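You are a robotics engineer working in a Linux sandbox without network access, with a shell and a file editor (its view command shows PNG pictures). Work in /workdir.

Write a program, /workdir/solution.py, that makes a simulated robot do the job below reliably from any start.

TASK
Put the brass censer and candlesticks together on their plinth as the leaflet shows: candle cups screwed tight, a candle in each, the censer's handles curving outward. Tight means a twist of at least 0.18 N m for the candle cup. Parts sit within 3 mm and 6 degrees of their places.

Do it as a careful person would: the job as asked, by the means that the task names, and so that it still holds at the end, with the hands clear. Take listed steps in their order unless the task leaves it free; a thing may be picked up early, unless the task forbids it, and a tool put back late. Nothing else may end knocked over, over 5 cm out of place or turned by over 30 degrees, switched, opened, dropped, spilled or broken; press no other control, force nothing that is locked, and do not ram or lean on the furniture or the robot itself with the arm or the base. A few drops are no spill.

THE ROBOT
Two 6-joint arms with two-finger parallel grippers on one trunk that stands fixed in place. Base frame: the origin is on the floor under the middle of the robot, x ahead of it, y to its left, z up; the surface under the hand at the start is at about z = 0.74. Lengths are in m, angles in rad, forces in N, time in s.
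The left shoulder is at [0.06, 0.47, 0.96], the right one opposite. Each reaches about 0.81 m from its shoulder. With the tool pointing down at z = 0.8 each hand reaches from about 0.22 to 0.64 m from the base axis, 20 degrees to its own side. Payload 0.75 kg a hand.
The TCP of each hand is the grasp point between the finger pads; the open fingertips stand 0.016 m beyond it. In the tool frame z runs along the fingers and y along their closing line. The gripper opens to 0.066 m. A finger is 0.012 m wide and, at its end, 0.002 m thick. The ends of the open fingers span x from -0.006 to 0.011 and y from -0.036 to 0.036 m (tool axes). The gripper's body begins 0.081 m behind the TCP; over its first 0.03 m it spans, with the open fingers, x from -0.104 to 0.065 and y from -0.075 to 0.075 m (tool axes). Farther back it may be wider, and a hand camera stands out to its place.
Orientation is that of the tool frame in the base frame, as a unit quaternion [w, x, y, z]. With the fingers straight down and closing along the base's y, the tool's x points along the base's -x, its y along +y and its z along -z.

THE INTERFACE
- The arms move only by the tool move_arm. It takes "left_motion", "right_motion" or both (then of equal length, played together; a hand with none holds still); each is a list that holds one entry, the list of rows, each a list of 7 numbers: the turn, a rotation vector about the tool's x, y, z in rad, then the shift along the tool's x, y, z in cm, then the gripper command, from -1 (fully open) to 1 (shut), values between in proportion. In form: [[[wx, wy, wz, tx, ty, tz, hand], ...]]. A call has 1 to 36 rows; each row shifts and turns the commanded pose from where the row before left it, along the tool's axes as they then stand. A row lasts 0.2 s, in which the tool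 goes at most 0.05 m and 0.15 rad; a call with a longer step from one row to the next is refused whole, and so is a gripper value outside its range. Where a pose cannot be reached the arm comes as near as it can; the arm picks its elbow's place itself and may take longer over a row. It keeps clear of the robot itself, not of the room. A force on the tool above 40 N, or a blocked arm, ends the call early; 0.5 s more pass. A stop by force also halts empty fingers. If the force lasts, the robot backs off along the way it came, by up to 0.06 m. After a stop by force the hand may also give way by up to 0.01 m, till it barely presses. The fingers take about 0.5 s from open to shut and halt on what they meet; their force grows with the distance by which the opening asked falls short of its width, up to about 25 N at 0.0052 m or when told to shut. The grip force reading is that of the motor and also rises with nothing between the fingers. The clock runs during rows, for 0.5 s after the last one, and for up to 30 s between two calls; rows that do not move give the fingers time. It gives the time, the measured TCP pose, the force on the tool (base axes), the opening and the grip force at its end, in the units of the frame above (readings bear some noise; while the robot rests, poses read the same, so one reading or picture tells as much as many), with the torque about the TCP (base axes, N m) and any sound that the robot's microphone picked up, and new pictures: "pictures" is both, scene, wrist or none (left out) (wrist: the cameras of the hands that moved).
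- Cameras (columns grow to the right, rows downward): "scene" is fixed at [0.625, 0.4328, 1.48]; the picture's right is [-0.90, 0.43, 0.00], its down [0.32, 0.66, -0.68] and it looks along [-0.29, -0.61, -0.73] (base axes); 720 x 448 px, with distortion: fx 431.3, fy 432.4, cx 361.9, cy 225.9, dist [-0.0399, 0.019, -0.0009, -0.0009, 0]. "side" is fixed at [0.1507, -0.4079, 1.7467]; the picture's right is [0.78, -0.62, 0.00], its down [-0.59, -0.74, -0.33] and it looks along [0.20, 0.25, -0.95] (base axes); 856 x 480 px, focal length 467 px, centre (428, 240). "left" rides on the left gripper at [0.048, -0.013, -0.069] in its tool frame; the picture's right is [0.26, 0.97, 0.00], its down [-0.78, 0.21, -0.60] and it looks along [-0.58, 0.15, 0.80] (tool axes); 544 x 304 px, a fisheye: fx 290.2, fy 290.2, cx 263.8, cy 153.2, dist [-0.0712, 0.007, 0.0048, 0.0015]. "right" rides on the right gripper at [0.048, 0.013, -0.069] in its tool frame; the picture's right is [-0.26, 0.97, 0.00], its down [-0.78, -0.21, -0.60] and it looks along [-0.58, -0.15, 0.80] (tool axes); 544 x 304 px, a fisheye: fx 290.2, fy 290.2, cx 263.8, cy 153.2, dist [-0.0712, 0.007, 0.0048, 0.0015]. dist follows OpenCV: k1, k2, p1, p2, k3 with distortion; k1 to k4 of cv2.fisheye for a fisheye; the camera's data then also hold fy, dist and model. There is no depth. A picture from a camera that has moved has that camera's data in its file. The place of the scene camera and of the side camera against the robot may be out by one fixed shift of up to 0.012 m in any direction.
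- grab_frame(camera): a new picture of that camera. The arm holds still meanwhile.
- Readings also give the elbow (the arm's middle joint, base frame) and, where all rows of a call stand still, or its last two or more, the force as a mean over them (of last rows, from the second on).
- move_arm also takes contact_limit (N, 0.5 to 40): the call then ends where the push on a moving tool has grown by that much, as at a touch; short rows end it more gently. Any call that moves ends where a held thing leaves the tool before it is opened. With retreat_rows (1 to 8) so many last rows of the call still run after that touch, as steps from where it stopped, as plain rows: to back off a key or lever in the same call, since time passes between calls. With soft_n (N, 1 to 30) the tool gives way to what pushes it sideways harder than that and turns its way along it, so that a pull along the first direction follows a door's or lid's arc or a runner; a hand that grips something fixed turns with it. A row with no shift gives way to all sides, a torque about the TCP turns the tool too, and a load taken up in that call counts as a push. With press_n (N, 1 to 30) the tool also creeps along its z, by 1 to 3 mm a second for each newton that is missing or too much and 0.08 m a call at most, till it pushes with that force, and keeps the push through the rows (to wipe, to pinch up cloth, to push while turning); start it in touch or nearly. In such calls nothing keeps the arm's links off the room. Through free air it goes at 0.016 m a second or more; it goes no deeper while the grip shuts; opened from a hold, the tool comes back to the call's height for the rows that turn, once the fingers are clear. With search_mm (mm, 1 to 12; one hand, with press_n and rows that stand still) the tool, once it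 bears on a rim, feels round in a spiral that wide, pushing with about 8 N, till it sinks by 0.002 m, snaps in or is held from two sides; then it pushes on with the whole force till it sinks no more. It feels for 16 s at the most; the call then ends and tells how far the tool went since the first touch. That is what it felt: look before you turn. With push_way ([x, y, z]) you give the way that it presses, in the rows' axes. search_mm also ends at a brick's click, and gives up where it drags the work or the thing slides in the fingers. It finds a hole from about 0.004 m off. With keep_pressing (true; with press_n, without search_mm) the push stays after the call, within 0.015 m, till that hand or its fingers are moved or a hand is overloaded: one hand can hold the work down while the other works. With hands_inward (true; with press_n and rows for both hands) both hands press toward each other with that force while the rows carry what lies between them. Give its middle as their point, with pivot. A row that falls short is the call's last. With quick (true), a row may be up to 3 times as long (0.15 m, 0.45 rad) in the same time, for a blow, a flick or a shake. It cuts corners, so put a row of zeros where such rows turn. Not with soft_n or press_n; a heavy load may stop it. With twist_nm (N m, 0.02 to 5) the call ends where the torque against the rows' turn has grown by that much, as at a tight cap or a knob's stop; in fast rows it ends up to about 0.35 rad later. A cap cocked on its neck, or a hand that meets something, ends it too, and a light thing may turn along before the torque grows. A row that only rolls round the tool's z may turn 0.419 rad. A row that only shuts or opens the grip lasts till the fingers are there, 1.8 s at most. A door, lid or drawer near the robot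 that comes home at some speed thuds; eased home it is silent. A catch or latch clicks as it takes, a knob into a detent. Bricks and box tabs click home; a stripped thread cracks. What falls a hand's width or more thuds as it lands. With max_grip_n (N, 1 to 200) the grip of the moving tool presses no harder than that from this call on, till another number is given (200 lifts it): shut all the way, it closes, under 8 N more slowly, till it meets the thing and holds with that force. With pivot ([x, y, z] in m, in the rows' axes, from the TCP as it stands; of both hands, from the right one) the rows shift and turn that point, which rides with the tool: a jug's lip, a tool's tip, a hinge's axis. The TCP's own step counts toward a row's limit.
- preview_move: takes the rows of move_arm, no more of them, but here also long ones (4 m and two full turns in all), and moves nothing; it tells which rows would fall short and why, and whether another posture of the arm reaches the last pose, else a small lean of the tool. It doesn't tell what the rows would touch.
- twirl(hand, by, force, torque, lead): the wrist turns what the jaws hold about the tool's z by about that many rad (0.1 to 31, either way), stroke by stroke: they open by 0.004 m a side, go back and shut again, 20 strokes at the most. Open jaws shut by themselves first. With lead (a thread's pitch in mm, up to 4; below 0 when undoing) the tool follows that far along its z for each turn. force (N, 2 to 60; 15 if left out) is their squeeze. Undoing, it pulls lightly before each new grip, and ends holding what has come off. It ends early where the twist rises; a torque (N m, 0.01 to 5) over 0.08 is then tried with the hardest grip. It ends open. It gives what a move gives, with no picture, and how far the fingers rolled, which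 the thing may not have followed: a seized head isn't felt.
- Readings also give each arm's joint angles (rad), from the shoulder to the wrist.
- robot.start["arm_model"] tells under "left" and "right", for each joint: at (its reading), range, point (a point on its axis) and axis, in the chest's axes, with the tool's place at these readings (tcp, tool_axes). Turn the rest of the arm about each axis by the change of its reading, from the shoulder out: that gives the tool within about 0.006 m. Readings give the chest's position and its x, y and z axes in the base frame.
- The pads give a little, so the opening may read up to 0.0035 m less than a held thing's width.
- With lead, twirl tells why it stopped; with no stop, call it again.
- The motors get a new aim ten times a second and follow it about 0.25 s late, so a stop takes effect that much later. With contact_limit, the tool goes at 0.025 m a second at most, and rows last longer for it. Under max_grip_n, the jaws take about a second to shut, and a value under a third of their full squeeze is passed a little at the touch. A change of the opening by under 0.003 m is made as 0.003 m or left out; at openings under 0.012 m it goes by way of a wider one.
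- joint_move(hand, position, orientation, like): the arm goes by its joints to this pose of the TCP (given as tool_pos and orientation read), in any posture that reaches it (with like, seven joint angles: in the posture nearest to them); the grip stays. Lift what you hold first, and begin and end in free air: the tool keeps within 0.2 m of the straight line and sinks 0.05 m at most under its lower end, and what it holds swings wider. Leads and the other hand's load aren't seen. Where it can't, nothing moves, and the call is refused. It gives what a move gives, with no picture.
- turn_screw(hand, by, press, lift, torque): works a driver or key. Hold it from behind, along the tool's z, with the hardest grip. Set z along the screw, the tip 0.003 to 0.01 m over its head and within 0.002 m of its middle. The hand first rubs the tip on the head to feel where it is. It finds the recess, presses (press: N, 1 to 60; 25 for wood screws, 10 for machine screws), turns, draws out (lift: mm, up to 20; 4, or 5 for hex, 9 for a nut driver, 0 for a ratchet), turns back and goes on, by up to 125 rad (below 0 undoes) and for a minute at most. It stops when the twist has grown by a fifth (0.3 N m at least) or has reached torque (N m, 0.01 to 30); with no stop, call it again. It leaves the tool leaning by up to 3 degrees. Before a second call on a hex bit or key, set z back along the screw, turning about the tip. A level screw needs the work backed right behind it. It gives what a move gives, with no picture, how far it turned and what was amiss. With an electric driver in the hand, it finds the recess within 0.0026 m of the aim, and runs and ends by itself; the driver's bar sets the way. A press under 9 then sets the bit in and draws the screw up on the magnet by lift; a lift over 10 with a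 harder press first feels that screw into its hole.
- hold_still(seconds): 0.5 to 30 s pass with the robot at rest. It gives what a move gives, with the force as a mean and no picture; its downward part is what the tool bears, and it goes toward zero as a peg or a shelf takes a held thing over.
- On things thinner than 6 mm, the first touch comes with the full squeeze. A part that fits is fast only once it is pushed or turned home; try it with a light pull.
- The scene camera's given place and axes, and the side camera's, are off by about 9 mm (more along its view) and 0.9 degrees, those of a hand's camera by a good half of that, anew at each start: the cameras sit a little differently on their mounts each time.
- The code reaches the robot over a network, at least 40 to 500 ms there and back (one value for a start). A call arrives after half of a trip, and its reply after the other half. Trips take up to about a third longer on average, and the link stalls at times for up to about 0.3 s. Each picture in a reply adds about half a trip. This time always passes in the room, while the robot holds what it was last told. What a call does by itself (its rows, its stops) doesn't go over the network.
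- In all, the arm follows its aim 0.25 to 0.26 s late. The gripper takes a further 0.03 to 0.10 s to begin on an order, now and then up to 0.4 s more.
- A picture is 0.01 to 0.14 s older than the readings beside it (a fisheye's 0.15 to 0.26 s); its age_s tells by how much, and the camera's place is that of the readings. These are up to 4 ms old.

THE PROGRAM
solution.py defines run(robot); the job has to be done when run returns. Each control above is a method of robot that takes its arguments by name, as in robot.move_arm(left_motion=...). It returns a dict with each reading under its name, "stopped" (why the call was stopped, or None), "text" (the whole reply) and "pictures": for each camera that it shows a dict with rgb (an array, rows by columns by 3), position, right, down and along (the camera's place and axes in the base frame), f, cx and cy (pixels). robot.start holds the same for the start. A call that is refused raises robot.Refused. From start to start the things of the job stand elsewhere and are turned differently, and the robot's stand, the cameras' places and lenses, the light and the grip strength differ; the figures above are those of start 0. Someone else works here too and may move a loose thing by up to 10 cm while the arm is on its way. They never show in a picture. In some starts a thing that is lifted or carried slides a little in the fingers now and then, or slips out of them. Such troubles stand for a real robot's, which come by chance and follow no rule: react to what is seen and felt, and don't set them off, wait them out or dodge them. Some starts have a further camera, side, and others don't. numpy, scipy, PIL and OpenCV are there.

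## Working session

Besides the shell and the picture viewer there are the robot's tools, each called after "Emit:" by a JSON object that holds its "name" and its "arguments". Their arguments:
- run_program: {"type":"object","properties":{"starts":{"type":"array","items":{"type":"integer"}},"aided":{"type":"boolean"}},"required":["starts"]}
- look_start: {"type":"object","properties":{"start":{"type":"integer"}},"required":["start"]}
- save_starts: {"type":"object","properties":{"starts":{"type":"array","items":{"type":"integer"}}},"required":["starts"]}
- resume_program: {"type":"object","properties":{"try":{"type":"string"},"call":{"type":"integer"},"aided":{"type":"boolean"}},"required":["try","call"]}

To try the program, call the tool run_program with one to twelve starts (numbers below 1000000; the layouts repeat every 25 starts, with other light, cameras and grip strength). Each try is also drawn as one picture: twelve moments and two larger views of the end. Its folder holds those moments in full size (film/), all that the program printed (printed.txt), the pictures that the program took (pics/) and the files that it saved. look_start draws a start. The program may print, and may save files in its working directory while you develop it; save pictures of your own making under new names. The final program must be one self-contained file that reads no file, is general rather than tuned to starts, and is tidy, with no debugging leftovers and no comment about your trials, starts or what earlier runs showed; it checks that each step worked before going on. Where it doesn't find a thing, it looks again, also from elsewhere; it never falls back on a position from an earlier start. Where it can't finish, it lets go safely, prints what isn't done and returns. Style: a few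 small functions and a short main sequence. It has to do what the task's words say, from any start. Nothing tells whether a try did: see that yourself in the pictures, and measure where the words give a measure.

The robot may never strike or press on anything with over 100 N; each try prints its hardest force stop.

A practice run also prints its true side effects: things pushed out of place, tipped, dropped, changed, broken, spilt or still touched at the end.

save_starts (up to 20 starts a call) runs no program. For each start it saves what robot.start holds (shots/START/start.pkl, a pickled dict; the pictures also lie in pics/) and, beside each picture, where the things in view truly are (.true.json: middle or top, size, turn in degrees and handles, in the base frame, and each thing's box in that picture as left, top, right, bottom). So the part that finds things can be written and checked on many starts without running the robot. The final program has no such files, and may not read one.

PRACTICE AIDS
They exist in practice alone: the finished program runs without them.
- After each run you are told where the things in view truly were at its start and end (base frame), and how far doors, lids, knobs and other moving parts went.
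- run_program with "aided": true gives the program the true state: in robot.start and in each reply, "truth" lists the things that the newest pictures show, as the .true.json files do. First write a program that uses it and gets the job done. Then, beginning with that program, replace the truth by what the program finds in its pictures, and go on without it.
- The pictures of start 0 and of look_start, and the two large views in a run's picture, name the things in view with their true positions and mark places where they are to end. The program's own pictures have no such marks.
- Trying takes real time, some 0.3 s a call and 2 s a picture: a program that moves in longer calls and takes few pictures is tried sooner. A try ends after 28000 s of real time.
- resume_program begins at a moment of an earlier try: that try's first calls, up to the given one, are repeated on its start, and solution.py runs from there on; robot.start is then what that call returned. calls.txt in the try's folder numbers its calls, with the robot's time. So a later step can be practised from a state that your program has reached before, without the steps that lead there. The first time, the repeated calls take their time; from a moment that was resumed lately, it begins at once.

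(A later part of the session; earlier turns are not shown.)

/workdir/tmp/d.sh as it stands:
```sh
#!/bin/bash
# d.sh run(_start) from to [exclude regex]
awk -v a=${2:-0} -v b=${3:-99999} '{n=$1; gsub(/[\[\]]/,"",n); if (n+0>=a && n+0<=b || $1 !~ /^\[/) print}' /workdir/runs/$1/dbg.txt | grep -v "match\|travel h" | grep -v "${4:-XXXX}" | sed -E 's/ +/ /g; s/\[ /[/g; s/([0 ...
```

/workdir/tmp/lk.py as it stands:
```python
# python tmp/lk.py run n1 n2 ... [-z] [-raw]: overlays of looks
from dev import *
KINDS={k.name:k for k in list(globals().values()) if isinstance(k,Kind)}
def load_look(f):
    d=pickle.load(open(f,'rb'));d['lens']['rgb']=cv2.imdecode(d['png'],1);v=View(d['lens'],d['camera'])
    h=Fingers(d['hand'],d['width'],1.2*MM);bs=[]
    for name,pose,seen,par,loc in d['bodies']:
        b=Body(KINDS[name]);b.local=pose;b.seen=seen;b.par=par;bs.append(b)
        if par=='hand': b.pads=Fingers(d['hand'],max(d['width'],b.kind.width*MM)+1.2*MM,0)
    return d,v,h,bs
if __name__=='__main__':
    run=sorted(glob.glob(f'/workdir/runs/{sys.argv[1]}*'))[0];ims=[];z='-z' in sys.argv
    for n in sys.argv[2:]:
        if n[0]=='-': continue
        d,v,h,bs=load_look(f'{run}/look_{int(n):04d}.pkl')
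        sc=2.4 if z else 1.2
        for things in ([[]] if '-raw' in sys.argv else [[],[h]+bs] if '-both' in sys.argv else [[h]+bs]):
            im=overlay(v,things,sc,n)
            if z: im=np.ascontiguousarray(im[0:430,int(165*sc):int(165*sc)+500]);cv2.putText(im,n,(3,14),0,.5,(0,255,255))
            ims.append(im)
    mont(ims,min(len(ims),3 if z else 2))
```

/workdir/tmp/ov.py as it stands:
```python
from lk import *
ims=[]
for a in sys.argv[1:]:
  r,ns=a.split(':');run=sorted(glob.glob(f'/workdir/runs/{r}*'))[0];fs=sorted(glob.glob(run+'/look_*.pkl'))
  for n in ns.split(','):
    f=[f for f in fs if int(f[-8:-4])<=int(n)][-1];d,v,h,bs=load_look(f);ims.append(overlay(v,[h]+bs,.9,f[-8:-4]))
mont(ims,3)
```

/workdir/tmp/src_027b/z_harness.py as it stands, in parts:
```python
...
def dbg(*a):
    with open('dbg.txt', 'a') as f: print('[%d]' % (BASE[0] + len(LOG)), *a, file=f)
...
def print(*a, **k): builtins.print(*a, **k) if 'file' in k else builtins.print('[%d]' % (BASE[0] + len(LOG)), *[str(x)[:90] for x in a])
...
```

Emit:
{"name": "run_program", "arguments": {"starts": [158,144,145,156,143,140,135,137]}}

```text
start 158: the program ran to its end; ended at 1700 s after 893 calls; force stops 0; side effects: none; picture: runs/028_start158/film.png
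truly, at the start (base frame, m): rosewood plinth middle [0.417, -0.262, 0.753], turned -45.0 degrees; candlestick foot middle [0.275, 0.115, 0.796], turned -90.0 degrees; candlestick stem middle [0.45, 0.14, 0.772], turned -90.0 degrees; drip pan middle [0.358, 0.115, 0.75], turned -90.0 degrees; red candle middle [0.498, 0.09, 0.777], turned -90.0 degrees; candlestick foot middle [0.275, 0.005, 0.796], turned -90.0 degrees; candlestick stem middle [0.45, -0.02, 0.772], turned -90.0 degrees; drip pan middle [0.358, 0.005, 0.75], turned -90.0 degrees; red candle middle [0.498, 0.03, 0.777], turned -90.0 degrees; censer pedestal middle [0.28, -0.505, 0.767], turned -90.0 degrees; censer bowl middle [0.337, -0.63, 0.769], turned 88.0 degrees; censer handle middle [0.37, -0.498, 0.776], turned -90.0 degrees; censer handle middle [0.43, -0.498, 0.776], turned -90.0 degrees; censer lid middle [0.441, -0.631, 0.765], turned 93.0 degrees; lotus bud finial middle [0.253, -0.652, 0.76], turned -80.0 degrees; candle cup middle [0.435, 0.085, 0.758], turned -90.0 degrees
truly, at the end (base frame, m): rosewood plinth middle [0.417, -0.262, 0.753], turned -45.0 degrees; candlestick foot middle [0.497, -0.341, 0.812], turned -135.0 degrees; candlestick stem middle [0.498, -0.34, 0.815], turned 53.0 degrees; drip pan middle [0.358, 0.116, 0.75], turned -90.0 degrees; red candle middle [0.498, 0.091, 0.777], turned -90.0 degrees; candlestick foot middle [0.337, -0.183, 0.812], turned -45.0 degrees; candlestick stem middle [0.338, -0.183, 0.815], turned -126.0 degrees; drip pan middle [0.358, 0.006, 0.75], turned -90.0 degrees; red candle middle [0.498, 0.031, 0.777], turned -90.0 degrees; censer pedestal middle [0.417, -0.262, 0.783], turned -45.0 degrees; censer bowl middle [0.416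, -0.262, 0.819], turned 133.0 degrees; censer handle middle [0.384, -0.227, 0.844], turned 133.0 degrees; censer handle middle [0.449, -0.297, 0.844], turned -47.0 degrees; censer lid middle [0.416, -0.263, 0.859], turned 153.0 degrees; lotus bud finial middle [0.415, -0.263, 0.885], turned -5.0 degrees; candle cup middle [0.435, 0.085, 0.758], turned -90.0 degrees
[251] the handle is not where it was
[680] the candlestick foot is not where it was
[893] real 1709 s, cpu 68 s, calls 893

start 144: the program ran to its end; ended at 2431 s after 1412 calls; force stops 0; side effects: none; picture: runs/028_start144/film.png
truly, at the start (base frame, m): rosewood plinth middle [0.339, -0.187, 0.753], turned -91.0 degrees; candlestick foot middle [0.325, 0.165, 0.796], turned -90.0 degrees; candlestick stem middle [0.5, 0.19, 0.772], turned -90.0 degrees; drip pan middle [0.408, 0.165, 0.75], turned -90.0 degrees; red candle middle [0.548, 0.14, 0.777], turned -90.0 degrees; candlestick foot middle [0.325, 0.055, 0.796], turned -90.0 degrees; candlestick stem middle [0.5, 0.03, 0.772], turned -90.0 degrees; drip pan middle [0.408, 0.055, 0.75], turned -90.0 degrees; red candle middle [0.548, 0.08, 0.777], turned -90.0 degrees; censer pedestal middle [0.529, -0.468, 0.767], turned -87.0 degrees; censer bowl middle [0.398, -0.566, 0.769], turned -7.0 degrees; censer handle middle [0.42, -0.448, 0.776], turned -90.0 degrees; censer handle middle [0.48, -0.448, 0.776], turned -90.0 degrees; censer lid middle [0.505, -0.55, 0.765], turned -90.0 degrees; lotus bud finial middle [0.304, -0.53, 0.76], turned 0.0 degrees; candle cup middle [0.485, 0.135, 0.758], turned -90.0 degrees
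truly, at the end (base frame, m): rosewood plinth middle [0.339, -0.187, 0.753], turned -91.0 degrees; candlestick foot middle [0.337, -0.299, 0.812], turned 179.0 degrees; candlestick stem middle [0.337, -0.299, 0.815], turned 83.0 degrees; drip pan middle [0.41, 0.165, 0.75], turned -90.0 degrees; red candle middle [0.55, 0.14, 0.777], turned -90.0 degrees; candlestick foot middle [0.341, -0.074, 0.812], turned -1.0 degrees; candlestick stem middle [0.342, -0.074, 0.815], turned 153.0 degrees; drip pan middle [0.409, 0.055, 0.75], turned -90.0 degrees; red candle middle [0.55, 0.08, 0.777], turned -90.0 degrees; censer pedestal middle [0.339, -0.187, 0.783], turned -91.0 degrees; censer bowl middle [0.338, -0.187, 0.819], turned 89.0 degrees; censer handle middle [0.339, -0.139, 0.844], turned 89.0 degrees; censer handle middle [0.337, -0.235, 0.844], turned -91.0 degrees; censer lid middle [0.338, -0.188, 0.859], turned -43.0 degrees; lotus bud finial middle [0.337, -0.188, 0.885], turned -13.0 degrees; candle cup middle [0.486, 0.135, 0.758], turned -90.0 degrees
[371] the bowl does not go in
[594] the bowl does not go in
[742] the bowl is not where it was
[900] the lid is not where it was
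[973] the finial is not between the fingers
[1180] the stem is not where it was
[1412] real 2549 s, cpu 120 s, calls 1412

start 145: the program ran to its end; ended at 1625 s after 937 calls; force stops 0; side effects: none; picture: runs/028_start145/film.png
truly, at the start (base frame, m): rosewood plinth middle [0.439, -0.257, 0.753], turned 105.0 degrees; candlestick foot middle [0.275, 0.115, 0.796], turned -90.0 degrees; candlestick stem middle [0.45, 0.14, 0.772], turned -90.0 degrees; drip pan middle [0.358, 0.115, 0.75], turned -90.0 degrees; red candle middle [0.498, 0.09, 0.777], turned -90.0 degrees; candlestick foot middle [0.275, 0.005, 0.796], turned -90.0 degrees; candlestick stem middle [0.45, -0.02, 0.772], turned -90.0 degrees; drip pan middle [0.358, 0.005, 0.75], turned -90.0 degrees; red candle middle [0.498, 0.03, 0.777], turned -90.0 degrees; censer pedestal middle [0.28, -0.505, 0.767], turned -90.0 degrees; censer bowl middle [0.35, -0.6, 0.769], turned -90.0 degrees; censer handle middle [0.37, -0.498, 0.776], turned -90.0 degrees; censer handle middle [0.43, -0.498, 0.776], turned -90.0 degrees; censer lid middle [0.445, -0.57, 0.765], turned -99.0 degrees; lotus bud finial middle [0.285, -0.643, 0.76], turned -103.0 degrees; candle cup middle [0.435, 0.085, 0.758], turned -90.0 degrees
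truly, at the end (base frame, m): rosewood plinth middle [0.438, -0.257, 0.753], turned 105.0 degrees; candlestick foot middle [0.467, -0.366, 0.812], turned -165.0 degrees; candlestick stem middle [0.468, -0.367, 0.815], turned -37.0 degrees; drip pan middle [0.356, 0.116, 0.75], turned -90.0 degrees; red candle middle [0.497, 0.092, 0.777], turned -90.0 degrees; candlestick foot middle [0.409, -0.15, 0.812], turned -75.0 degrees; candlestick stem middle [0.409, -0.15, 0.815], turned 141.0 degrees; drip pan middle [0.357, 0.006, 0.75], turned -90.0 degrees; red candle middle [0.497, 0.032, 0.777], turned -90.0 degrees; censer pedestal middle [0.438, -0.258, 0.783], turned -75.0 degrees; censer bowl middle [0.437, -0.258, 0.819], turned -75.0 degrees; censer handle middle [0.425, -0.212, 0.844], turned 105.0 degrees; censer handle middle [0.45, -0.304, 0.844], turned -75.0 degrees; censer lid middle [0.437, -0.259, 0.859], turned -75.0 degrees; lotus bud finial middle [0.436, -0.259, 0.885], turned -43.0 degrees; candle cup middle [0.434, 0.086, 0.758], turned -90.0 degrees
[304] the lid is not where it was
[392] the lid is not where it was
[492] the candlestick foot is not where it was
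[712] the stem is not between the fingers
[937] real 1655 s, cpu 97 s, calls 937

start 156: the program ran to its end; ended at 1604 s after 892 calls; force stops 0; side effects: none; picture: runs/028_start156/film.png
truly, at the start (base frame, m): rosewood plinth middle [0.377, -0.181, 0.753], turned 77.0 degrees; candlestick foot middle [0.32, 0.183, 0.796], turned -91.0 degrees; candlestick stem middle [0.496, 0.205, 0.772], turned -91.0 degrees; drip pan middle [0.403, 0.182, 0.75], turned -91.0 degrees; red candle middle [0.543, 0.155, 0.777], turned -91.0 degrees; candlestick foot middle [0.319, 0.073, 0.796], turned -91.0 degrees; candlestick stem middle [0.494, 0.046, 0.772], turned -91.0 degrees; drip pan middle [0.402, 0.072, 0.75], turned -91.0 degrees; red candle middle [0.542, 0.095, 0.777], turned -91.0 degrees; censer pedestal middle [0.323, -0.501, 0.767], turned -112.0 degrees; censer bowl middle [0.4, -0.55, 0.769], turned -90.0 degrees; censer handle middle [0.42, -0.448, 0.776], turned -90.0 degrees; censer handle middle [0.48, -0.448, 0.776], turned -90.0 degrees; censer lid middle [0.484, -0.55, 0.765], turned 135.0 degrees; lotus bud finial middle [0.52, -0.45, 0.76], turned 155.0 degrees; candle cup middle [0.48, 0.15, 0.758], turned -91.0 degrees
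truly, at the end (base frame, m): rosewood plinth middle [0.376, -0.182, 0.753], turned 77.0 degrees; candlestick foot middle [0.351, -0.29, 0.812], turned 167.0 degrees; candlestick stem middle [0.352, -0.29, 0.815], turned -91.0 degrees; drip pan middle [0.402, 0.183, 0.75], turned -91.0 degrees; red candle middle [0.541, 0.156, 0.777], turned -91.0 degrees; candlestick foot middle [0.402, -0.072, 0.812], turned 77.0 degrees; candlestick stem middle [0.403, -0.073, 0.815], turned 175.0 degrees; drip pan middle [0.4, 0.073, 0.75], turned -91.0 degrees; red candle middle [0.54, 0.096, 0.777], turned -91.0 degrees; censer pedestal middle [0.376, -0.181, 0.783], turned -103.0 degrees; censer bowl middle [0.376, -0.181, 0.819], turned -103.0 degrees; censer handle middle [0.387, -0.134, 0.844], turned 77.0 degrees; censer handle middle [0.365, -0.227, 0.844], turned -103.0 degrees; censer lid middle [0.376, -0.181, 0.859], turned -159.0 degrees; lotus bud finial middle [0.376, -0.181, 0.885], turned -142.0 degrees; candle cup middle [0.478, 0.152, 0.758], turned -91.0 degrees
[193] the handle is not where it was
[409] the candlestick foot is not where it was
[472] the plinth is not where it was
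[495] the candlestick foot has not stayed where it was put
[892] real 1600 s, cpu 93 s, calls 892

start 143: the program ran to its end; ended at 4375 s after 2046 calls; force stops 1, the hardest at 40 N; side effects: none; picture: runs/028_start143/film.png
truly, at the start (base frame, m): rosewood plinth middle [0.418, -0.233, 0.753], turned -37.0 degrees; candlestick foot middle [0.275, 0.115, 0.796], turned -90.0 degrees; candlestick stem middle [0.45, 0.14, 0.772], turned -90.0 degrees; drip pan middle [0.358, 0.115, 0.75], turned -90.0 degrees; red candle middle [0.498, 0.09, 0.777], turned -90.0 degrees; candlestick foot middle [0.275, 0.005, 0.796], turned -90.0 degrees; candlestick stem middle [0.45, -0.02, 0.772], turned -90.0 degrees; drip pan middle [0.358, 0.005, 0.75], turned -90.0 degrees; red candle middle [0.498, 0.03, 0.777], turned -90.0 degrees; censer pedestal middle [0.28, -0.505, 0.767], turned -90.0 degrees; censer bowl middle [0.367, -0.632, 0.769], turned 179.0 degrees; censer handle middle [0.37, -0.498, 0.776], turned -90.0 degrees; censer handle middle [0.43, -0.498, 0.776], turned -90.0 degrees; censer lid middle [0.455, -0.6, 0.765], turned -90.0 degrees; lotus bud finial middle [0.455, -0.666, 0.76], turned 80.0 degrees; candle cup middle [0.435, 0.085, 0.758], turned -90.0 degrees
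truly, at the end (base frame, m): rosewood plinth middle [0.42, -0.234, 0.753], turned -37.0 degrees; candlestick foot middle [0.51, -0.302, 0.812], turned -127.0 degrees; candlestick stem middle [0.45, 0.14, 0.772], turned -90.0 degrees; drip pan middle [0.358, 0.115, 0.75], turned -90.0 degrees; red candle middle [0.498, 0.09, 0.777], turned -90.0 degrees; candlestick foot middle [0.331, -0.166, 0.812], turned -37.0 degrees; candlestick stem middle [0.36, -0.202, 0.796], turned -58.0 degrees; drip pan middle [0.358, 0.005, 0.75], turned -90.0 degrees; red candle middle [0.498, 0.03, 0.777], turned -90.0 degrees; censer pedestal middle [0.434, -0.245, 0.796], turned -41.0 degrees; censer bowl middle [0.409, -0.222, 0.811], turned -41.0 degrees; censer handle middle [0.379, -0.194, 0.776], turned 140.0 degrees; censer handle middle [0.403, -0.218, 0.863], turned -40.0 degrees; censer lid middle [0.225, -0.28, 0.767], turned -152.0 degrees; lotus bud finial middle [0.375, -0.151, 0.776], turned 138.0 degrees; candle cup middle [0.435, 0.085, 0.758], turned -90.0 degrees
[228] the handle is not where it was
[383] the finial is not between the fingers
[454] the candlestick foot is not where it was
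[1189] the stem does not go in
[1265] the stem has not stayed where it was put
[1834] cannot find the stem
[1890] the stem is not where it was
[1920] the stem is not where it was
[2032] the right arm was stopped in row 6 (right hand): the force on the tool passed its limit at
[2042] the stem is not where it was
[2046] Not done: stem
[2046] real 4724 s, cpu 332 s, calls 2046

start 140: the program ran to its end; ended at 2216 s after 1092 calls; force stops 0; side effects: none; picture: runs/028_start140/film.png
truly, at the start (base frame, m): rosewood plinth middle [0.438, -0.189, 0.753], turned 98.0 degrees; candlestick foot middle [0.318, 0.175, 0.796], turned -90.0 degrees; candlestick stem middle [0.493, 0.201, 0.772], turned -90.0 degrees; drip pan middle [0.401, 0.176, 0.75], turned -90.0 degrees; red candle middle [0.542, 0.151, 0.777], turned -90.0 degrees; candlestick foot middle [0.319, 0.065, 0.796], turned -90.0 degrees; candlestick stem middle [0.494, 0.041, 0.772], turned -90.0 degrees; drip pan middle [0.402, 0.066, 0.75], turned -90.0 degrees; red candle middle [0.542, 0.091, 0.777], turned -90.0 degrees; censer pedestal middle [0.335, -0.465, 0.767], turned -108.0 degrees; censer bowl middle [0.395, -0.598, 0.769], turned 11.0 degrees; censer handle middle [0.405, -0.451, 0.776], turned -91.0 degrees; censer handle middle [0.465, -0.451, 0.776], turned -91.0 degrees; censer lid middle [0.505, -0.561, 0.765], turned 94.0 degrees; lotus bud finial middle [0.313, -0.559, 0.76], turned 135.0 degrees; candle cup middle [0.479, 0.146, 0.758], turned -90.0 degrees
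truly, at the end (base frame, m): rosewood plinth middle [0.438, -0.189, 0.753], turned 98.0 degrees; candlestick foot middle [0.455, -0.3, 0.812], turned -172.0 degrees; candlestick stem middle [0.493, 0.202, 0.772], turned -90.0 degrees; drip pan middle [0.401, 0.177, 0.75], turned -90.0 degrees; red candle middle [0.541, 0.152, 0.777], turned -90.0 degrees; candlestick foot middle [0.421, -0.079, 0.812], turned -82.0 degrees; candlestick stem middle [0.272, -0.143, 0.753], turned -169.0 degrees; drip pan middle [0.402, 0.067, 0.75], turned -90.0 degrees; red candle middle [0.542, 0.092, 0.777], turned -90.0 degrees; censer pedestal middle [0.438, -0.19, 0.783], turned -82.0 degrees; censer bowl middle [0.437, -0.189, 0.819], turned 97.0 degrees; censer handle middle [0.432, -0.142, 0.844], turned 97.0 degrees; censer handle middle [0.443, -0.237, 0.844], turned -83.0 degrees; censer lid middle [0.438, -0.19, 0.859], turned 145.0 degrees; lotus bud finial middle [0.438, -0.19, 0.885], turned -164.0 degrees; candle cup middle [0.479, 0.147, 0.758], turned -90.0 degrees
[228] the bowl is not where it was
[747] the stem has not stayed where it was put
[843] the candlestick foot is not where it was
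[889] the candlestick foot is not where it was
[927] the stem has left the fingers
[977] the candlestick foot is not where it was
[1020] the candlestick foot is not where it was
[1067] the candlestick foot is not where it was
[1092] Not done: stem
[1092] real 2182 s, cpu 125 s, calls 1092

start 135: the program ran to its end; ended at 1765 s after 1025 calls; force stops 0; side effects: none; picture: runs/028_start135/film.png
truly, at the start (base frame, m): rosewood plinth middle [0.52, -0.242, 0.753], turned 4.0 degrees; candlestick foot middle [0.375, 0.165, 0.796], turned -90.0 degrees; candlestick stem middle [0.55, 0.19, 0.772], turned -90.0 degrees; drip pan middle [0.458, 0.165, 0.75], turned -90.0 degrees; red candle middle [0.598, 0.14, 0.777], turned -90.0 degrees; candlestick foot middle [0.375, 0.055, 0.796], turned -90.0 degrees; candlestick stem middle [0.55, 0.03, 0.772], turned -90.0 degrees; drip pan middle [0.458, 0.055, 0.75], turned -90.0 degrees; red candle middle [0.598, 0.08, 0.777], turned -90.0 degrees; censer pedestal middle [0.368, -0.474, 0.767], turned -86.0 degrees; censer bowl middle [0.372, -0.621, 0.769], turned 77.0 degrees; censer handle middle [0.457, -0.461, 0.776], turned -86.0 degrees; censer handle middle [0.517, -0.457, 0.776], turned -86.0 degrees; censer lid middle [0.532, -0.598, 0.765], turned 2.0 degrees; lotus bud finial middle [0.517, -0.504, 0.76], turned -139.0 degrees; candle cup middle [0.535, 0.135, 0.758], turned -90.0 degrees
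truly, at the end (base frame, m): rosewood plinth middle [0.519, -0.242, 0.753], turned 4.0 degrees; candlestick foot middle [0.632, -0.234, 0.812], turned -176.0 degrees; candlestick stem middle [0.632, -0.233, 0.815], turned -153.0 degrees; drip pan middle [0.459, 0.167, 0.75], turned -90.0 degrees; red candle middle [0.599, 0.141, 0.777], turned -91.0 degrees; candlestick foot middle [0.408, -0.249, 0.812], turned 4.0 degrees; candlestick stem middle [0.408, -0.248, 0.815], turned -168.0 degrees; drip pan middle [0.458, 0.057, 0.75], turned -90.0 degrees; red candle middle [0.598, 0.081, 0.777], turned -91.0 degrees; censer pedestal middle [0.519, -0.242, 0.783], turned 4.0 degrees; censer bowl middle [0.518, -0.242, 0.819], turned -176.0 degrees; censer handle middle [0.471, -0.245, 0.844], turned -176.0 degrees; censer handle middle [0.566, -0.239, 0.844], turned 4.0 degrees; censer lid middle [0.518, -0.243, 0.859], turned 34.0 degrees; lotus bud finial middle [0.518, -0.243, 0.885], turned -48.0 degrees; candle cup middle [0.536, 0.136, 0.758], turned -90.0 degrees
[582] the plinth is not where it was
[756] the stem is not where it was
[1025] real 1918 s, cpu 83 s, calls 1025

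start 137: the program ran to its end; ended at 1368 s after 836 calls; force stops 0; side effects: none; picture: runs/028_start137/film.png
truly, at the start (base frame, m): rosewood plinth middle [0.478, -0.214, 0.753], turned -71.0 degrees; candlestick foot middle [0.326, 0.185, 0.796], turned -93.0 degrees; candlestick stem middle [0.502, 0.2, 0.772], turned -93.0 degrees; drip pan middle [0.409, 0.181, 0.75], turned -93.0 degrees; red candle middle [0.547, 0.148, 0.777], turned -93.0 degrees; candlestick foot middle [0.32, 0.076, 0.796], turned -93.0 degrees; candlestick stem middle [0.493, 0.041, 0.772], turned -93.0 degrees; drip pan middle [0.403, 0.071, 0.75], turned -93.0 degrees; red candle middle [0.544, 0.088, 0.777], turned -93.0 degrees; censer pedestal middle [0.315, -0.516, 0.767], turned 174.0 degrees; censer bowl middle [0.394, -0.618, 0.769], turned -166.0 degrees; censer handle middle [0.415, -0.467, 0.776], turned -85.0 degrees; censer handle middle [0.474, -0.462, 0.776], turned -85.0 degrees; censer lid middle [0.524, -0.486, 0.765], turned 178.0 degrees; lotus bud finial middle [0.518, -0.621, 0.76], turned 14.0 degrees; candle cup middle [0.484, 0.146, 0.758], turned -93.0 degrees
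truly, at the end (base frame, m): rosewood plinth middle [0.478, -0.214, 0.753], turned -71.0 degrees; candlestick foot middle [0.515, -0.32, 0.812], turned -161.0 degrees; candlestick stem middle [0.515, -0.32, 0.815], turned -79.0 degrees; drip pan middle [0.408, 0.181, 0.75], turned -93.0 degrees; red candle middle [0.547, 0.148, 0.777], turned -93.0 degrees; candlestick foot middle [0.442, -0.107, 0.812], turned -71.0 degrees; candlestick stem middle [0.442, -0.107, 0.815], turned -177.0 degrees; drip pan middle [0.402, 0.072, 0.75], turned -93.0 degrees; red candle middle [0.543, 0.088, 0.777], turned -93.0 degrees; censer pedestal middle [0.478, -0.214, 0.783], turned 109.0 degrees; censer bowl middle [0.477, -0.214, 0.819], turned -73.0 degrees; censer handle middle [0.464, -0.168, 0.844], turned 107.0 degrees; censer handle middle [0.491, -0.26, 0.844], turned -73.0 degrees; censer lid middle [0.477, -0.215, 0.859], turned -145.0 degrees; lotus bud finial middle [0.477, -0.215, 0.885], turned 37.0 degrees; candle cup middle [0.483, 0.147, 0.758], turned -93.0 degrees
[132] the plinth is not where it was
[618] the stem is not where it was
[836] real 1419 s, cpu 75 s, calls 836
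```

```bash
cd /workdir; for s in 143 140 144 145 156; do echo "== $s"; grep "TROUBLE\|PRACTICE\|MOVED\|examined\|match plinth\|STOP.*force\|ASTRAY\|SOUND\|forget" runs/028_start$s/dbg.txt | sed -E 's/ +/ /g; s/\[ /[/g; s/([0-9])\.[0-9]+([] ])/\1\2/g; s/candlestick //' | cut -c1-95 | head -42; done
```

```text
== 143
[37] match plinth [417 -252] 0.85
[37] match plinth [424 -250] 0.85
[222] PRACTICE SHIFT handle rack [72 10 0. 0. 0. -0]
[228] TROUBLE the handle is not where it was
[383] TROUBLE the finial is not between the fingers
[405] examined finial [482 -613] merit 79 [480 -616 741] lean 0
[448] PRACTICE SHIFT foot [-24 -37 0. 0. 0. -2]
[454] TROUBLE the foot is not where it was
[489] examined foot [286 -3] merit 69 [284 -2 742] lean 0
[719] PRACTICE SHIFT plinth [40 -20 0. 0. 0. -7]
[724] MOVED plinth [-2 -9 -0 -0 -0 7] 341 64 26
[850] MOVED stem [1 0 1 -0 -7 -0] 67 63 34
[851] SOUND thud
[1189] TROUBLE the stem does not go in
[1236] MOVED plinth [-14 11 -0 0 0 0] 36 78 67
[1265] TROUBLE the stem has not stayed where it was put
[1293] examined stem [331 -156] merit 45 [311 -183 777] lean 114
[1311] examined stem [402 -140] merit 49 [394 -172 735] lean 25
[1330] examined stem [445 -203] merit 19 [414 -247 750] lean 61
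[1353] examined stem [404 -199 ] merit 30 [415 -212 751] lean 35
[1371] examined stem [327 -131. ] merit 35 [331 -151 756 ] lean 35
[1392] examined stem [393 -136] merit 45 [388 -190 736] lean 39
[1411] examined stem [463 -169] merit 24 [414 -213 741] lean 10
[1428] examined stem [443 -119] merit 13 [389 -102 762] lean 80
[1447] examined stem [238 -284] merit 34 [257 -284 745] lean 45
[1471] examined stem [324 -168] merit 41 [346 -152 744] lean 56
[1489] examined stem [395 -164] merit 42 [403 -176 735] lean 34
[1507] examined stem [411 -224] merit 27 [413 -225 748] lean 25
[1524] examined stem [422 -285] merit 24 [412 -216 748] lean 30
[1543] examined stem [238 -303 ] merit 37 [228 -296 739 ] lean 4
[1592] examined stem [460 -218] merit 17 [391 -217 749] lean 16
[1611] examined stem [399 -155 ] merit 46 [394 -180 734] lean 30
[1631] examined stem [331 -157] merit 36 [343 -142 755] lean 66
[1651] examined stem [239 -299] merit 36 [229 -295 738 ] lean 1
[1674] examined stem [392 -203] merit 26 [389 -209 747] lean 12
[1693] examined stem [439 -168] merit 25 [376 -214 777] lean 120
[1713] examined stem [503 -295] merit 40 [487 -318 779] lean 131
[1732] examined stem [399 -129] merit 41 [364 -171 735] lean 26
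[1754] examined stem [404 -223] merit 24 [394 -230 801] lean 156
[1777] examined stem [383 -230] merit 25 [390 -216 751] lean 15
[1795] examined stem [385 -159] merit 46 [399 -181 739] lean 41
[1814] examined stem [319 -161] merit 36 [311 -189 775] lean 103
== 140
[36] match plinth [420 -196] 0.69
[36] match plinth [409 -178. ] 0.69
[222] PRACTICE SHIFT bowl [-74 -52 0. 0. 0. 19]
[228] TROUBLE the bowl is not where it was
[249] examined bowl [409 -597] merit 73 [390 -602 744] lean 0
[452] MOVED finial [-0 -2 -0 3 -1 0] 51 75 39
[475] PRACTICE SHIFT foot [-13 34 0. 0. 0. 8]
[485] MOVED foot [15 -35 -0 -0 -0 -8 ] 401 76 19
[711] PRACTICE SHIFT plinth [-13 34 0. 0. 0. 8]
[716] MOVED plinth [5 11 0 0 -0 -8] 519 65 22
[747] TROUBLE the stem has not stayed where it was put
[777] examined stem [407 9] merit 67 [405 -31 747] lean 65
[800] MOVED stem [-1 1 7 -9 -3 -1] 146 63 50
[843] TROUBLE the foot is not where it was
[889] TROUBLE the foot is not where it was
[927] TROUBLE the stem has left the fingers
[955] examined stem [267 -130] merit 69 [272 -162 754 ] lean 91
[977] TROUBLE the foot is not where it was
[1020] MOVED stem [1 -0 -2 1 4 -0] 75 71 45
[1020] TROUBLE the foot is not where it was
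[1067] TROUBLE the foot is not where it was
== 144
[37] match plinth [336 -192 ] 0.51
[49] match plinth [342 -201] 0.5
[49] match plinth [342 -199] 0.49
[53] match plinth [333 -191] 0.56
[53] match plinth [334 -191] 0.57
[371] TROUBLE the bowl does not go in
[594] TROUBLE the bowl does not go in
[737] PRACTICE SHIFT plinth [-70 -34 0. 0. 0. -17]
[742] TROUBLE the bowl is not where it was
[794] match plinth [336 -192] 0.46
[794] match plinth [334 -188] 0.46
[802] match plinth [337 -189] 0.59
[894] PRACTICE SHIFT lid [-33 -57 0. 0. 0. -6]
[900] TROUBLE the lid is not where it was
[921] examined lid [505 -555] merit 76 [503 -559 744] lean 0
[973] TROUBLE the finial is not between the fingers
[995] examined finial [363 -521] merit 74 [358 -523 741] lean 2
[1174] PRACTICE SHIFT stem [-33 -57 0. 0. 0. -6]
[1180] TROUBLE the stem is not where it was
[1204] examined stem [516 25] merit 74 [502 21 742] lean 0
== 145
[37] match plinth [446 -241] 0.72
[37] match plinth [443 -254] 0.71
[298] PRACTICE SHIFT lid [-60 -11 0. 0. 0. 10]
[304] TROUBLE the lid is not where it was
[325] examined lid [451 -570] merit 72 [448 -572 742] lean 0
[387] PRACTICE SHIFT plinth [-43 -11 0. 0. 0. -17]
[392] TROUBLE the lid is not where it was
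[420] match plinth [443 -258] 0.55
[420] match plinth [443 -264] 0.55
[424] match plinth [442 -258] 0.46
[424] match plinth [444 -255] 0.46
[432] match plinth [441 -256] 0.45
[440] match plinth [441 -257 ] 0.66
[486] PRACTICE SHIFT foot [2 -59 0. 0. 0. 6]
[492] TROUBLE the foot is not where it was
[527] examined foot [281 6 ] merit 67 [279 5 742] lean 0
[712] TROUBLE the stem is not between the fingers
[733] examined stem [468 -21] merit 73 [454 -19 744] lean 0
== 156
[36] match plinth [374 -173] 0.68
[36] match plinth [375 -169] 0.69
[187] PRACTICE SHIFT handle rack [-41 -28 0. 0. 0. 12]
[193] TROUBLE the handle is not where it was
[403] PRACTICE SHIFT foot [-41 -28 0. 0. 0. 12]
[409] TROUBLE the foot is not where it was
[444] examined foot [317 69] merit 68 [313 75 742] lean 0
[464] PRACTICE SHIFT plinth [-21 -36 0. 0. 0. -13]
[470] MOVED plinth [11 -10 -0 0 -0 13] 963 55 30
[472] TROUBLE the plinth is not where it was
[495] TROUBLE the foot has not stayed where it was put
[501] match plinth [371 -179] 0.5
[501] match plinth [373 -173] 0.5
[529] match plinth [371 -179] 0.55
[557] examined foot [313 75] merit 68 [307 73 741 ] lean 0
```

```bash
cd /workdir; tmp/d.sh 028_start144 130 260 "line\|down" | cut -c1-110 | head -70; grep "lowered bowl" runs/028_start144/dbg.txt | sed -E 's/ +/ /g' | cut -c1-80 | awk 'NR>5 && NR%2'
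```

```text
[130] look r [-0.4 0.8 -0.4 -0.3 -0. 0. ] pede+75/86
[132] look r [-0.3 -0.1 -0.5 0. -0.1 0. ] pede+74/85
[134] look r [-0.4 0.2 -0.2 -0. 0.1 0. ] pede+73/73
[134] pick off [0.4 -0.2 1.8]
[136] closed 15.6 21.9
[137] look r [0. -0. -0.4 0. 0. 0. ] pede+74/72
[139] look r [0.1 0.1 0.1 -0. -0. 0. ] pede+76/81
[139] in hand True [-0.3 -0.1 -0.3 -0.2 0.3 0.1] 15.6
[144] stays pedestal [1.3 -0.6 1.3 -1.0 -2.7 -0.1] 44 75 70
[144] look r [-0.7 -1.2 -2.1 0.1 0. -0.1] pede+69/73 hand!12/0
[146] look r [-0.1 0. 0.2 -0.1 0. 0. ] pede+74/75 rack!20/4
[148] look r [-0.3 0.1 0. -0. 0. 0.1] pede+74/71 rack!15/0
[150] look r [-0.3 -0.4 -0.1 -0. -0.2 0.1] plin+80/69 pede+75/71 rack!27/5
[160] look r [0.2 0.6 -0.4 -0.1 0.1 0. ] plin+80/69 pede+76/69 rack!9/0
[160] lowered pedestal 0 [-0.8 -2.1 2.8 -1.0 -0.6 0.1]
[162] look r [-0.1 -0.7 -0.1 0.1 -0.1 -0. ] pede+73/70 rack!7/0
[164] stays pedestal [1.1 -0.2 1.1 -0.5 -2.5 -0.1] 29 74 70
[164] look r [-0.4 -0.5 0.1 -0. -0. 0.1] plin+80/69 pede+69/75 rack!8/0
[172] look r [-0.2 -0.1 0. 0. 0. 0. ] plin+79/67 pede+76/64 rack!23/8
[172] lowered pedestal 1 [-0.4 -0.6 2.6 -0.3 -0.3 0.1]
[174] look r [-0. -0. 0.1 0. -0. -0. ] plin+80/76 pede+68/66
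[176] look r [-0.1 -0.2 -0.2 -0.1 -0. 0. ] bowl!37/38 pede+76/81
[176] left pedestal True [-1.3 -0.8 1.1] 6.4
[176] state saved bowl
[176] plan bowl cost 0.1 0 0 pedestal
[180] look r [0.1 0.9 -1.3 -0.5 -0.2 -0.2] hand+82/100
[182] look r [0. 0.2 -0.5 -0.1 0.1 -0. ] bowl+80/96 hand+83/83
[184] look r [-0.1 -0.2 0.1 0.1 0. 0. ] bowl+76/97 hand+80/76
[186] look r [-0.1 0.2 0. 0. -0. -0. ] bowl+77/96 hand+80/90
[186] pick off [1.2 -0.4 1.2]
[188] closed 52.0 21.9
[189] look r [0.1 0.1 -0. -0. 0. -0. ] bowl+74/94 hand+74/89
[191] look r [0.2 0. -0.2 -0. -0. 0. ] bowl+76/93 hand+82/100
[191] in hand True [-0.0 -0.2 -0.1 0.1 0.0 -0.2] 52.0
[196] look r [-0.6 -0.9 0.4 0.1 -0. -0. ] bowl+78/88
[198] look r [0.4 0.1 -0.1 0. 0.1 0.1] bowl+78/93
[200] look r [0.3 -0.2 0.2 0.1 0. 0. ] bowl+78/95
[202] look r [-0.5 -0.2 -0.1 0. -0. 0. ] bowl+77/91
[207] look r [-0. -0.4 -0.1 0.1 -0. -0. ] bowl+76/93
[207] lowered bowl 0 [1.5 0.7 14.7 0.4 -0.5 0.2]
[209] look r [0.3 -0.2 0. -0.1 0. 0.1] bowl+77/94
[211] look r [-0.2 -0.2 0. 0.1 0. 0.1] bowl+77/93
[217] look r [-0. -0.3 -0. 0.1 -0. -0.1] bowl+77/91
[217] lowered bowl 1 [1.0 0.1 15.1 0.2 -0.4 0.2]
[219] look r [0. -0.2 0.1 -0.1 0. 0. ] bowl+77/92
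[221] look r [0.1 -0.1 -0.1 0.1 0. -0. ] bowl+78/92
[227] look r [-0.4 -0.2 0. 0. -0.1 0. ] bowl+77/91
[227] lowered bowl 2 [1.7 0.4 14.7 0.1 -0.5 -0.0]
[229] look r [0. 0.1 0.3 -0.2 0. 0. ] bowl+78/93
[231] look r [-0.1 0.1 0.2 0.1 -0. 0. ] bowl+76/91
[236] look r [-0.1 0.1 -0.1 -0.1 0. 0.1] bowl+77/92
[236] lowered bowl 3 [2.1 1.7 15.1 0.2 -0.6 0.1]
[238] look r [0. -0.1 0. 0.1 0. -0.1] bowl+77/89
[240] look r [-0.2 -0. -0.1 -0. -0. 0. ] bowl+77/92
[248] look r [-0. -0.1 -0.1 -0. -0.1 0. ] bowl+77/91
[248] lowered bowl 4 [0.3 0.4 15.1 0.2 -0.2 -0.1]
[250] look r [-0.1 0.2 0.2 -0. 0. 0.1] bowl+78/92
[252] look r [0. -0. 0. -0. 0. 0.] bowl+77/92
[274] lowered bowl 6 [ 1.72 0.98 15. 0.25 -0.26 -0.04]
[296] lowered bowl 8 [ 3.69 2.22 14.53 0.24 -0.69 0.14]
[324] lowered bowl 10 [ 3.47 0.48 14.82 0.57 -0.51 -0.04]
[355] lowered bowl 12 [ 1.11 -0.98 15.66 -0. -0.33 -0.19]
[387] lowered bowl 0 [-3.76 1.2 1.84 0.37 0.65 -0.2 ]
[441] lowered bowl 1 [ 0.71 0.27 14.28 0.42 -0.24 -0.11]
[460] lowered bowl 3 [ 2.09 1.14 14.26 0.57 -0.37 -0.43]
[487] lowered bowl 5 [ 2.29 0.3 14.5 0.4 -0.56 0.28]
[512] lowered bowl 7 [ 0.86 -0.36 14.68 1.31 -0.61 -0.12]
[542] lowered bowl 9 [-0.82 1.35 14.79 0.8 -0.36 -0.23]
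[567] lowered bowl 11 [ 3.31 2.47 14.39 0.03 -0.34 0.3 ]
[593] lowered bowl 13 [ 3.2 0.24 14.52 0.05 -0.15 -0.02]
[651] lowered bowl 0 [ 1.45 0.13 14.58 -0.03 -0.11 -0.42]
[671] lowered bowl 2 [ 1.08 0.33 14.28 0.13 -0.38 0.02]
[697] lowered bowl 4 [-0.56 -1.09 12.09 -0.19 -0.06 0.14]
```

```bash
cd /workdir/tmp; python ov.py 028_start144:53,57,144,148,160,172,176,198,207,655,700,716; ./d.sh 028_start144 36 128 "line\|down" | cut -c1-100 | grep "look r"; ./d.sh 028_start144 150 176 | grep "line\|down"
```

```text
[37] look r [0. 0. 0. 0. 0. 0.] 
[41] look r [0. 0. 0. 0. 0. 0.] 
[45] look r [0. 0. 0. 0. 0. 0.] 
[49] look r [0. 0. 0. 0. 0. 0.] 
[53] look r [0. 0. 0. 0. 0. 0.] 
[57] look r [0.5 1.1 -5.1 -0.6 -0.3 0.5] 
[61] look r [0. 0. 0. 0. 0. 0.] 
[66] look r [-2.9 -3.2 1.6 -0.9 -0.3 -0. ] 
[70] look r [1. -2.3 -0.9 -0.1 -0.3 0.7] 
[75] look r [-2.3 1.3 0.2 -0.8 -0.3 0.2] 
[80] look r [-0.7 0.8 0.4 0.4 -0.2 -0. ] 
[84] look r [0.5 -1.7 0.5 -0. 0.2 0.1] 
[128] look r [-0.6 3.9 -0.2 -0.1 -0.2 -0. ] 
[150] line [1.0 -2.3]
[151] line [-0.0 -1.3]
[152] line [-0.2 -1.2]
[153] line [0.1 0.9 ]
[154] line [0.0 -0.1]
[155] down 0 0 [-0.4 -0.6 6.9 -0.3 -0.1 0.2]
[156] down 0 0 [-2.0 -2.1 3.2 -0.6 0.2 0.2]
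[157] down 1 0 [-2.0 -2.2 3.2 -0.6 0.2 0.2]
[158] down 2 0 [-2. -2.4 3.0 -0.8 0.2 0.2]
[164] line [0.3 -3.3]
[165] line [0.0 -0.4]
[166] down 0 0 [0.4 0.5 7.3 0.1 -0.3 0.2]
[167] down 0 0 [-0.3 -0.1 5. 0.0 -0. 0.2]
[168] down 0 0 [-0.8 -0.8 2.8 -0.2 0.1 0.2]
[169] down 1 0 [-0.7 -0.7 2.7 -0.2 0.1 0.2]
[170] down 2 0 [-0.7 -0.6 2.6 -0.2 0.1 0.2]
```

View /workdir/tmp/a.png

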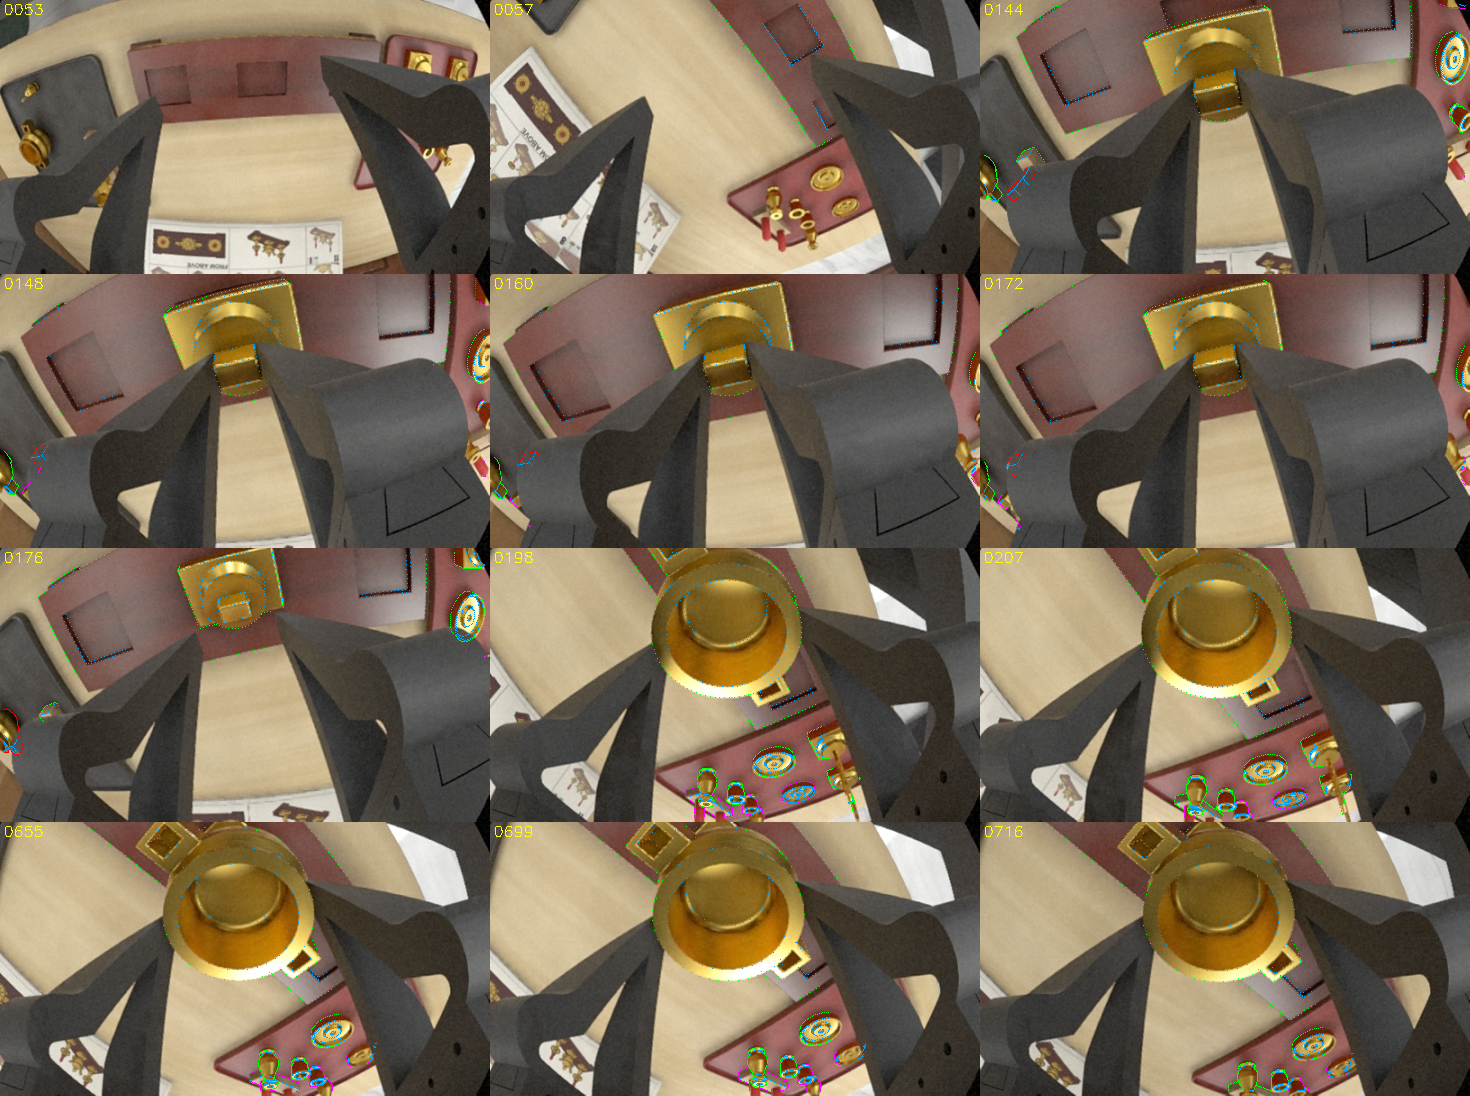

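```bash
cd /workdir/tmp; cat > seat.py <<'E'
import glob,re,collections,numpy as np,sys
R=collections.defaultdict(list)
for f in sorted(sum([glob.glob(f'/workdir/runs/{p}*/dbg.txt') for p in sys.argv[1:]],[])):
    last=None;h=None
    for l in open(f):
        if m:=re.match(r'\[(\d+)\] +down \d+ \d+ \[(.*)\]',l) or re.match(r'\[(\d+)\] +down .*?\[(.*)\]',l): h=float(m[2].split()[2])
        if m:=re.match(r'\[(\d+)\] lowered (.*?) (\d+) \[(.*)\]',l): last=(int(m[3]),h,np.array(m[4].split(),float))
        if m:=re.match(r'\[(\d+)\] left (.*?) (True|False|None) \[(.*)\] (.*)',l):
            R[m[2]].append((f.split('start')[1][:3],m[1],last[0],last[1],last[2][2],np.hypot(*last[2][3:5]),np.hypot(*np.array(m[4].split(),float)[:2]),float(m[4].split()[2]),float(m[5]),m[3]))
for k,v in R.items():
    A=np.array([r[2:9] for r in v],float);print(k,len(v),'unseen',sum(r[-1]!='True' for r in v))
    for i,n in enumerate(['tries','h_stall','h_look','tilt_in','xy','z','lean']):
        o=np.argsort(-A[:,i]);print('   %-8s min %.1f med %.1f p90 %.1f top '%(n,A[:,i].min(),np.median(A[:,i]),np.percentile(A[:,i],90))+' '.join('%.1f(%s:%s)'%(A[j,i],*v[j][:2]) for j in o[:3])) if n in('tries','h_stall','xy','z','lean') else 0
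E
python seat.py 020 026 027 028
```

```text
pedestal 38 unseen 0
   tries    min 0.0 med 1.0 p90 3.6 top 8.0(113:283) 6.0(123:273) 5.0(129:214)
   h_stall  min -2.7 med -1.4 p90 2.8 top 3.0(132:176) 2.9(105:152) 2.9(116:162)
   xy       min 0.3 med 1.1 p90 1.5 top 1.9(156:147) 1.7(106:158) 1.5(125:197)
   z        min -2.7 med -1.5 p90 -0.1 top 1.1(144:176) 0.3(132:176) 0.1(118:215)
   lean     min 0.1 med 0.7 p90 1.2 top 6.4(144:176) 1.9(156:147) 1.4(106:158)
bowl 38 unseen 0
   tries    min 0.0 med 0.0 p90 1.3 top 5.0(144:720) 4.0(135:248) 2.0(133:296)
   h_stall  min -2.4 med 0.1 p90 0.9 top 2.6(140:293) 2.0(130:297) 1.2(119:343)
   xy       min 0.2 med 1.0 p90 1.6 top 2.2(127:210) 1.8(113:323) 1.7(125:245)
   z        min -2.2 med 0.0 p90 0.8 top 2.4(140:293) 1.1(130:297) 0.9(123:319)
   lean     min 0.0 med 0.4 p90 0.8 top 1.0(144:720) 0.9(126:235) 0.9(121:197)
handle 76 unseen 0
   tries    min 0.0 med 0.0 p90 1.0 top 4.0(117:376) 2.0(118:415) 2.0(158:351)
   h_stall  min -4.6 med -0.8 p90 0.6 top 1.6(112:288) 1.4(125:355) 0.9(128:274)
   xy       min 0.2 med 0.9 p90 1.7 top 2.6(125:355) 2.1(124:285) 2.1(126:285)
   z        min -3.5 med -0.2 p90 0.9 top 1.4(114:273) 1.4(108:311) 1.3(158:398)
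   lean     min 0.0 med 0.9 p90 2.1 top 3.3(115:294) 3.3(132:391) 3.1(102:241)
lid 37 unseen 0
   tries    min 0.0 med 0.0 p90 0.0 top 2.0(135:423) 1.0(104:446) 0.0(106:328)
   h_stall  min -1.5 med -0.2 p90 0.5 top 2.9(108:349) 2.0(115:373) 0.8(119:477)
   xy       min 0.4 med 1.2 p90 1.6 top 1.9(135:423) 1.8(124:326) 1.7(117:417)
   z        min -1.5 med 0.2 p90 1.0 top 1.9(113:461) 1.7(117:417) 1.0(116:353)
   lean     min 0.1 med 0.5 p90 1.2 top 1.7(140:431) 1.5(128:319) 1.3(109:346)
finial 36 unseen 34
   tries    min 0.0 med 0.0 p90 1.5 top 9.0(124:519) 3.0(116:434) 3.0(135:517)
   h_stall  min -2.7 med -0.1 p90 1.9 top 2.8(129:568) 2.8(124:519) 2.3(140:475)
   xy       min 0.2 med 1.4 p90 2.0 top 2.2(158:482) 2.1(145:486) 2.1(113:503)
   z        min -3.8 med 0.3 p90 1.3 top 2.0(145:486) 1.8(129:568) 1.5(140:475)
   lean     min 0.3 med 2.8 p90 4.7 top 5.7(158:482) 5.3(108:392) 5.1(128:360)
candlestick foot 73 unseen 0
   tries    min 0.0 med 0.0 p90 2.0 top 7.0(122:508) 6.0(104:735) 6.0(121:648)
   h_stall  min -1.3 med 0.8 p90 2.1 top 3.0(106:476) 2.9(104:561) 2.9(127:535)
   xy       min 0.1 med 0.6 p90 1.1 top 1.3(145:679) 1.2(123:652) 1.2(104:561)
   z        min -0.8 med 1.2 p90 2.4 top 5.0(104:735) 3.3(125:530) 3.0(104:827)
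   lean     min 0.0 med 0.4 p90 0.9 top 2.2(120:573) 1.1(104:827) 1.0(113:625)
stem 68 unseen 0
   tries    min 0.0 med 0.0 p90 1.3 top 7.0(107:748) 7.0(109:772) 6.0(108:797)
   h_stall  min -5.3 med 0.8 p90 1.9 top 3.0(116:886) 2.5(107:748) 2.5(132:718)
   xy       min 0.2 med 0.6 p90 1.1 top 1.7(128:744) 1.5(130:709) 1.3(120:814)
   z        min -0.1 med 1.2 p90 1.8 top 2.7(144:1303) 2.3(109:772) 2.2(132:718)
   lean     min 0.1 med 0.5 p90 0.9 top 2.5(144:1303) 1.7(116:671) 1.3(137:832)
drip pan 53 unseen 0
   tries    min 0.0 med 0.0 p90 4.8 top 13.0(104:1424) 13.0(114:1234) 11.0(113:1178)
   h_stall  min -2.0 med 1.2 p90 2.2 top 2.8(122:1107) 2.6(109:980) 2.5(115:999)
   xy       min 0.0 med 0.7 p90 1.4 top 2.4(123:992) 1.9(113:1178) 1.7(118:1025)
   z        min -0.4 med 1.2 p90 1.9 top 2.9(121:1021) 2.4(112:1068) 2.3(107:1139)
   lean     min 0.0 med 0.4 p90 0.7 top 1.1(113:1178) 1.0(109:980) 0.9(118:1025)
candle cup 48 unseen 7
   tries    min 0.0 med 0.0 p90 2.3 top 5.0(111:1949) 4.0(105:1185) 3.0(108:1483)
   h_stall  min -2.3 med 0.9 p90 1.5 top 2.0(108:1275) 1.8(107:1350) 1.7(108:1483)
   xy       min 0.2 med 1.1 p90 2.0 top 3.0(111:1949) 2.7(106:1532) 2.6(129:1378)
   z        min -4.4 med -3.2 p90 -2.5 top -1.6(114:1522) -2.0(106:1532) -2.1(127:1545)
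   lean     min 0.1 med 0.7 p90 1.4 top 2.0(114:1676) 1.8(115:1694) 1.6(106:1532)
candle 44 unseen 0
   tries    min 0.0 med 0.0 p90 1.0 top 5.0(129:1778) 2.0(106:1651) 1.0(109:1825)
   h_stall  min -1.3 med 0.9 p90 2.2 top 2.7(130:1574) 2.5(109:1825) 2.5(127:1717)
   xy       min 0.2 med 0.9 p90 1.7 top 2.6(131:1473) 2.6(117:1540) 1.8(111:2123)
   z        min -0.7 med 0.9 p90 1.9 top 2.5(109:1825) 2.2(107:1590) 2.2(127:1717)
   lean     min 0.0 med 0.4 p90 1.0 top 1.5(130:1819) 1.4(129:1880) 1.3(115:1786)
```

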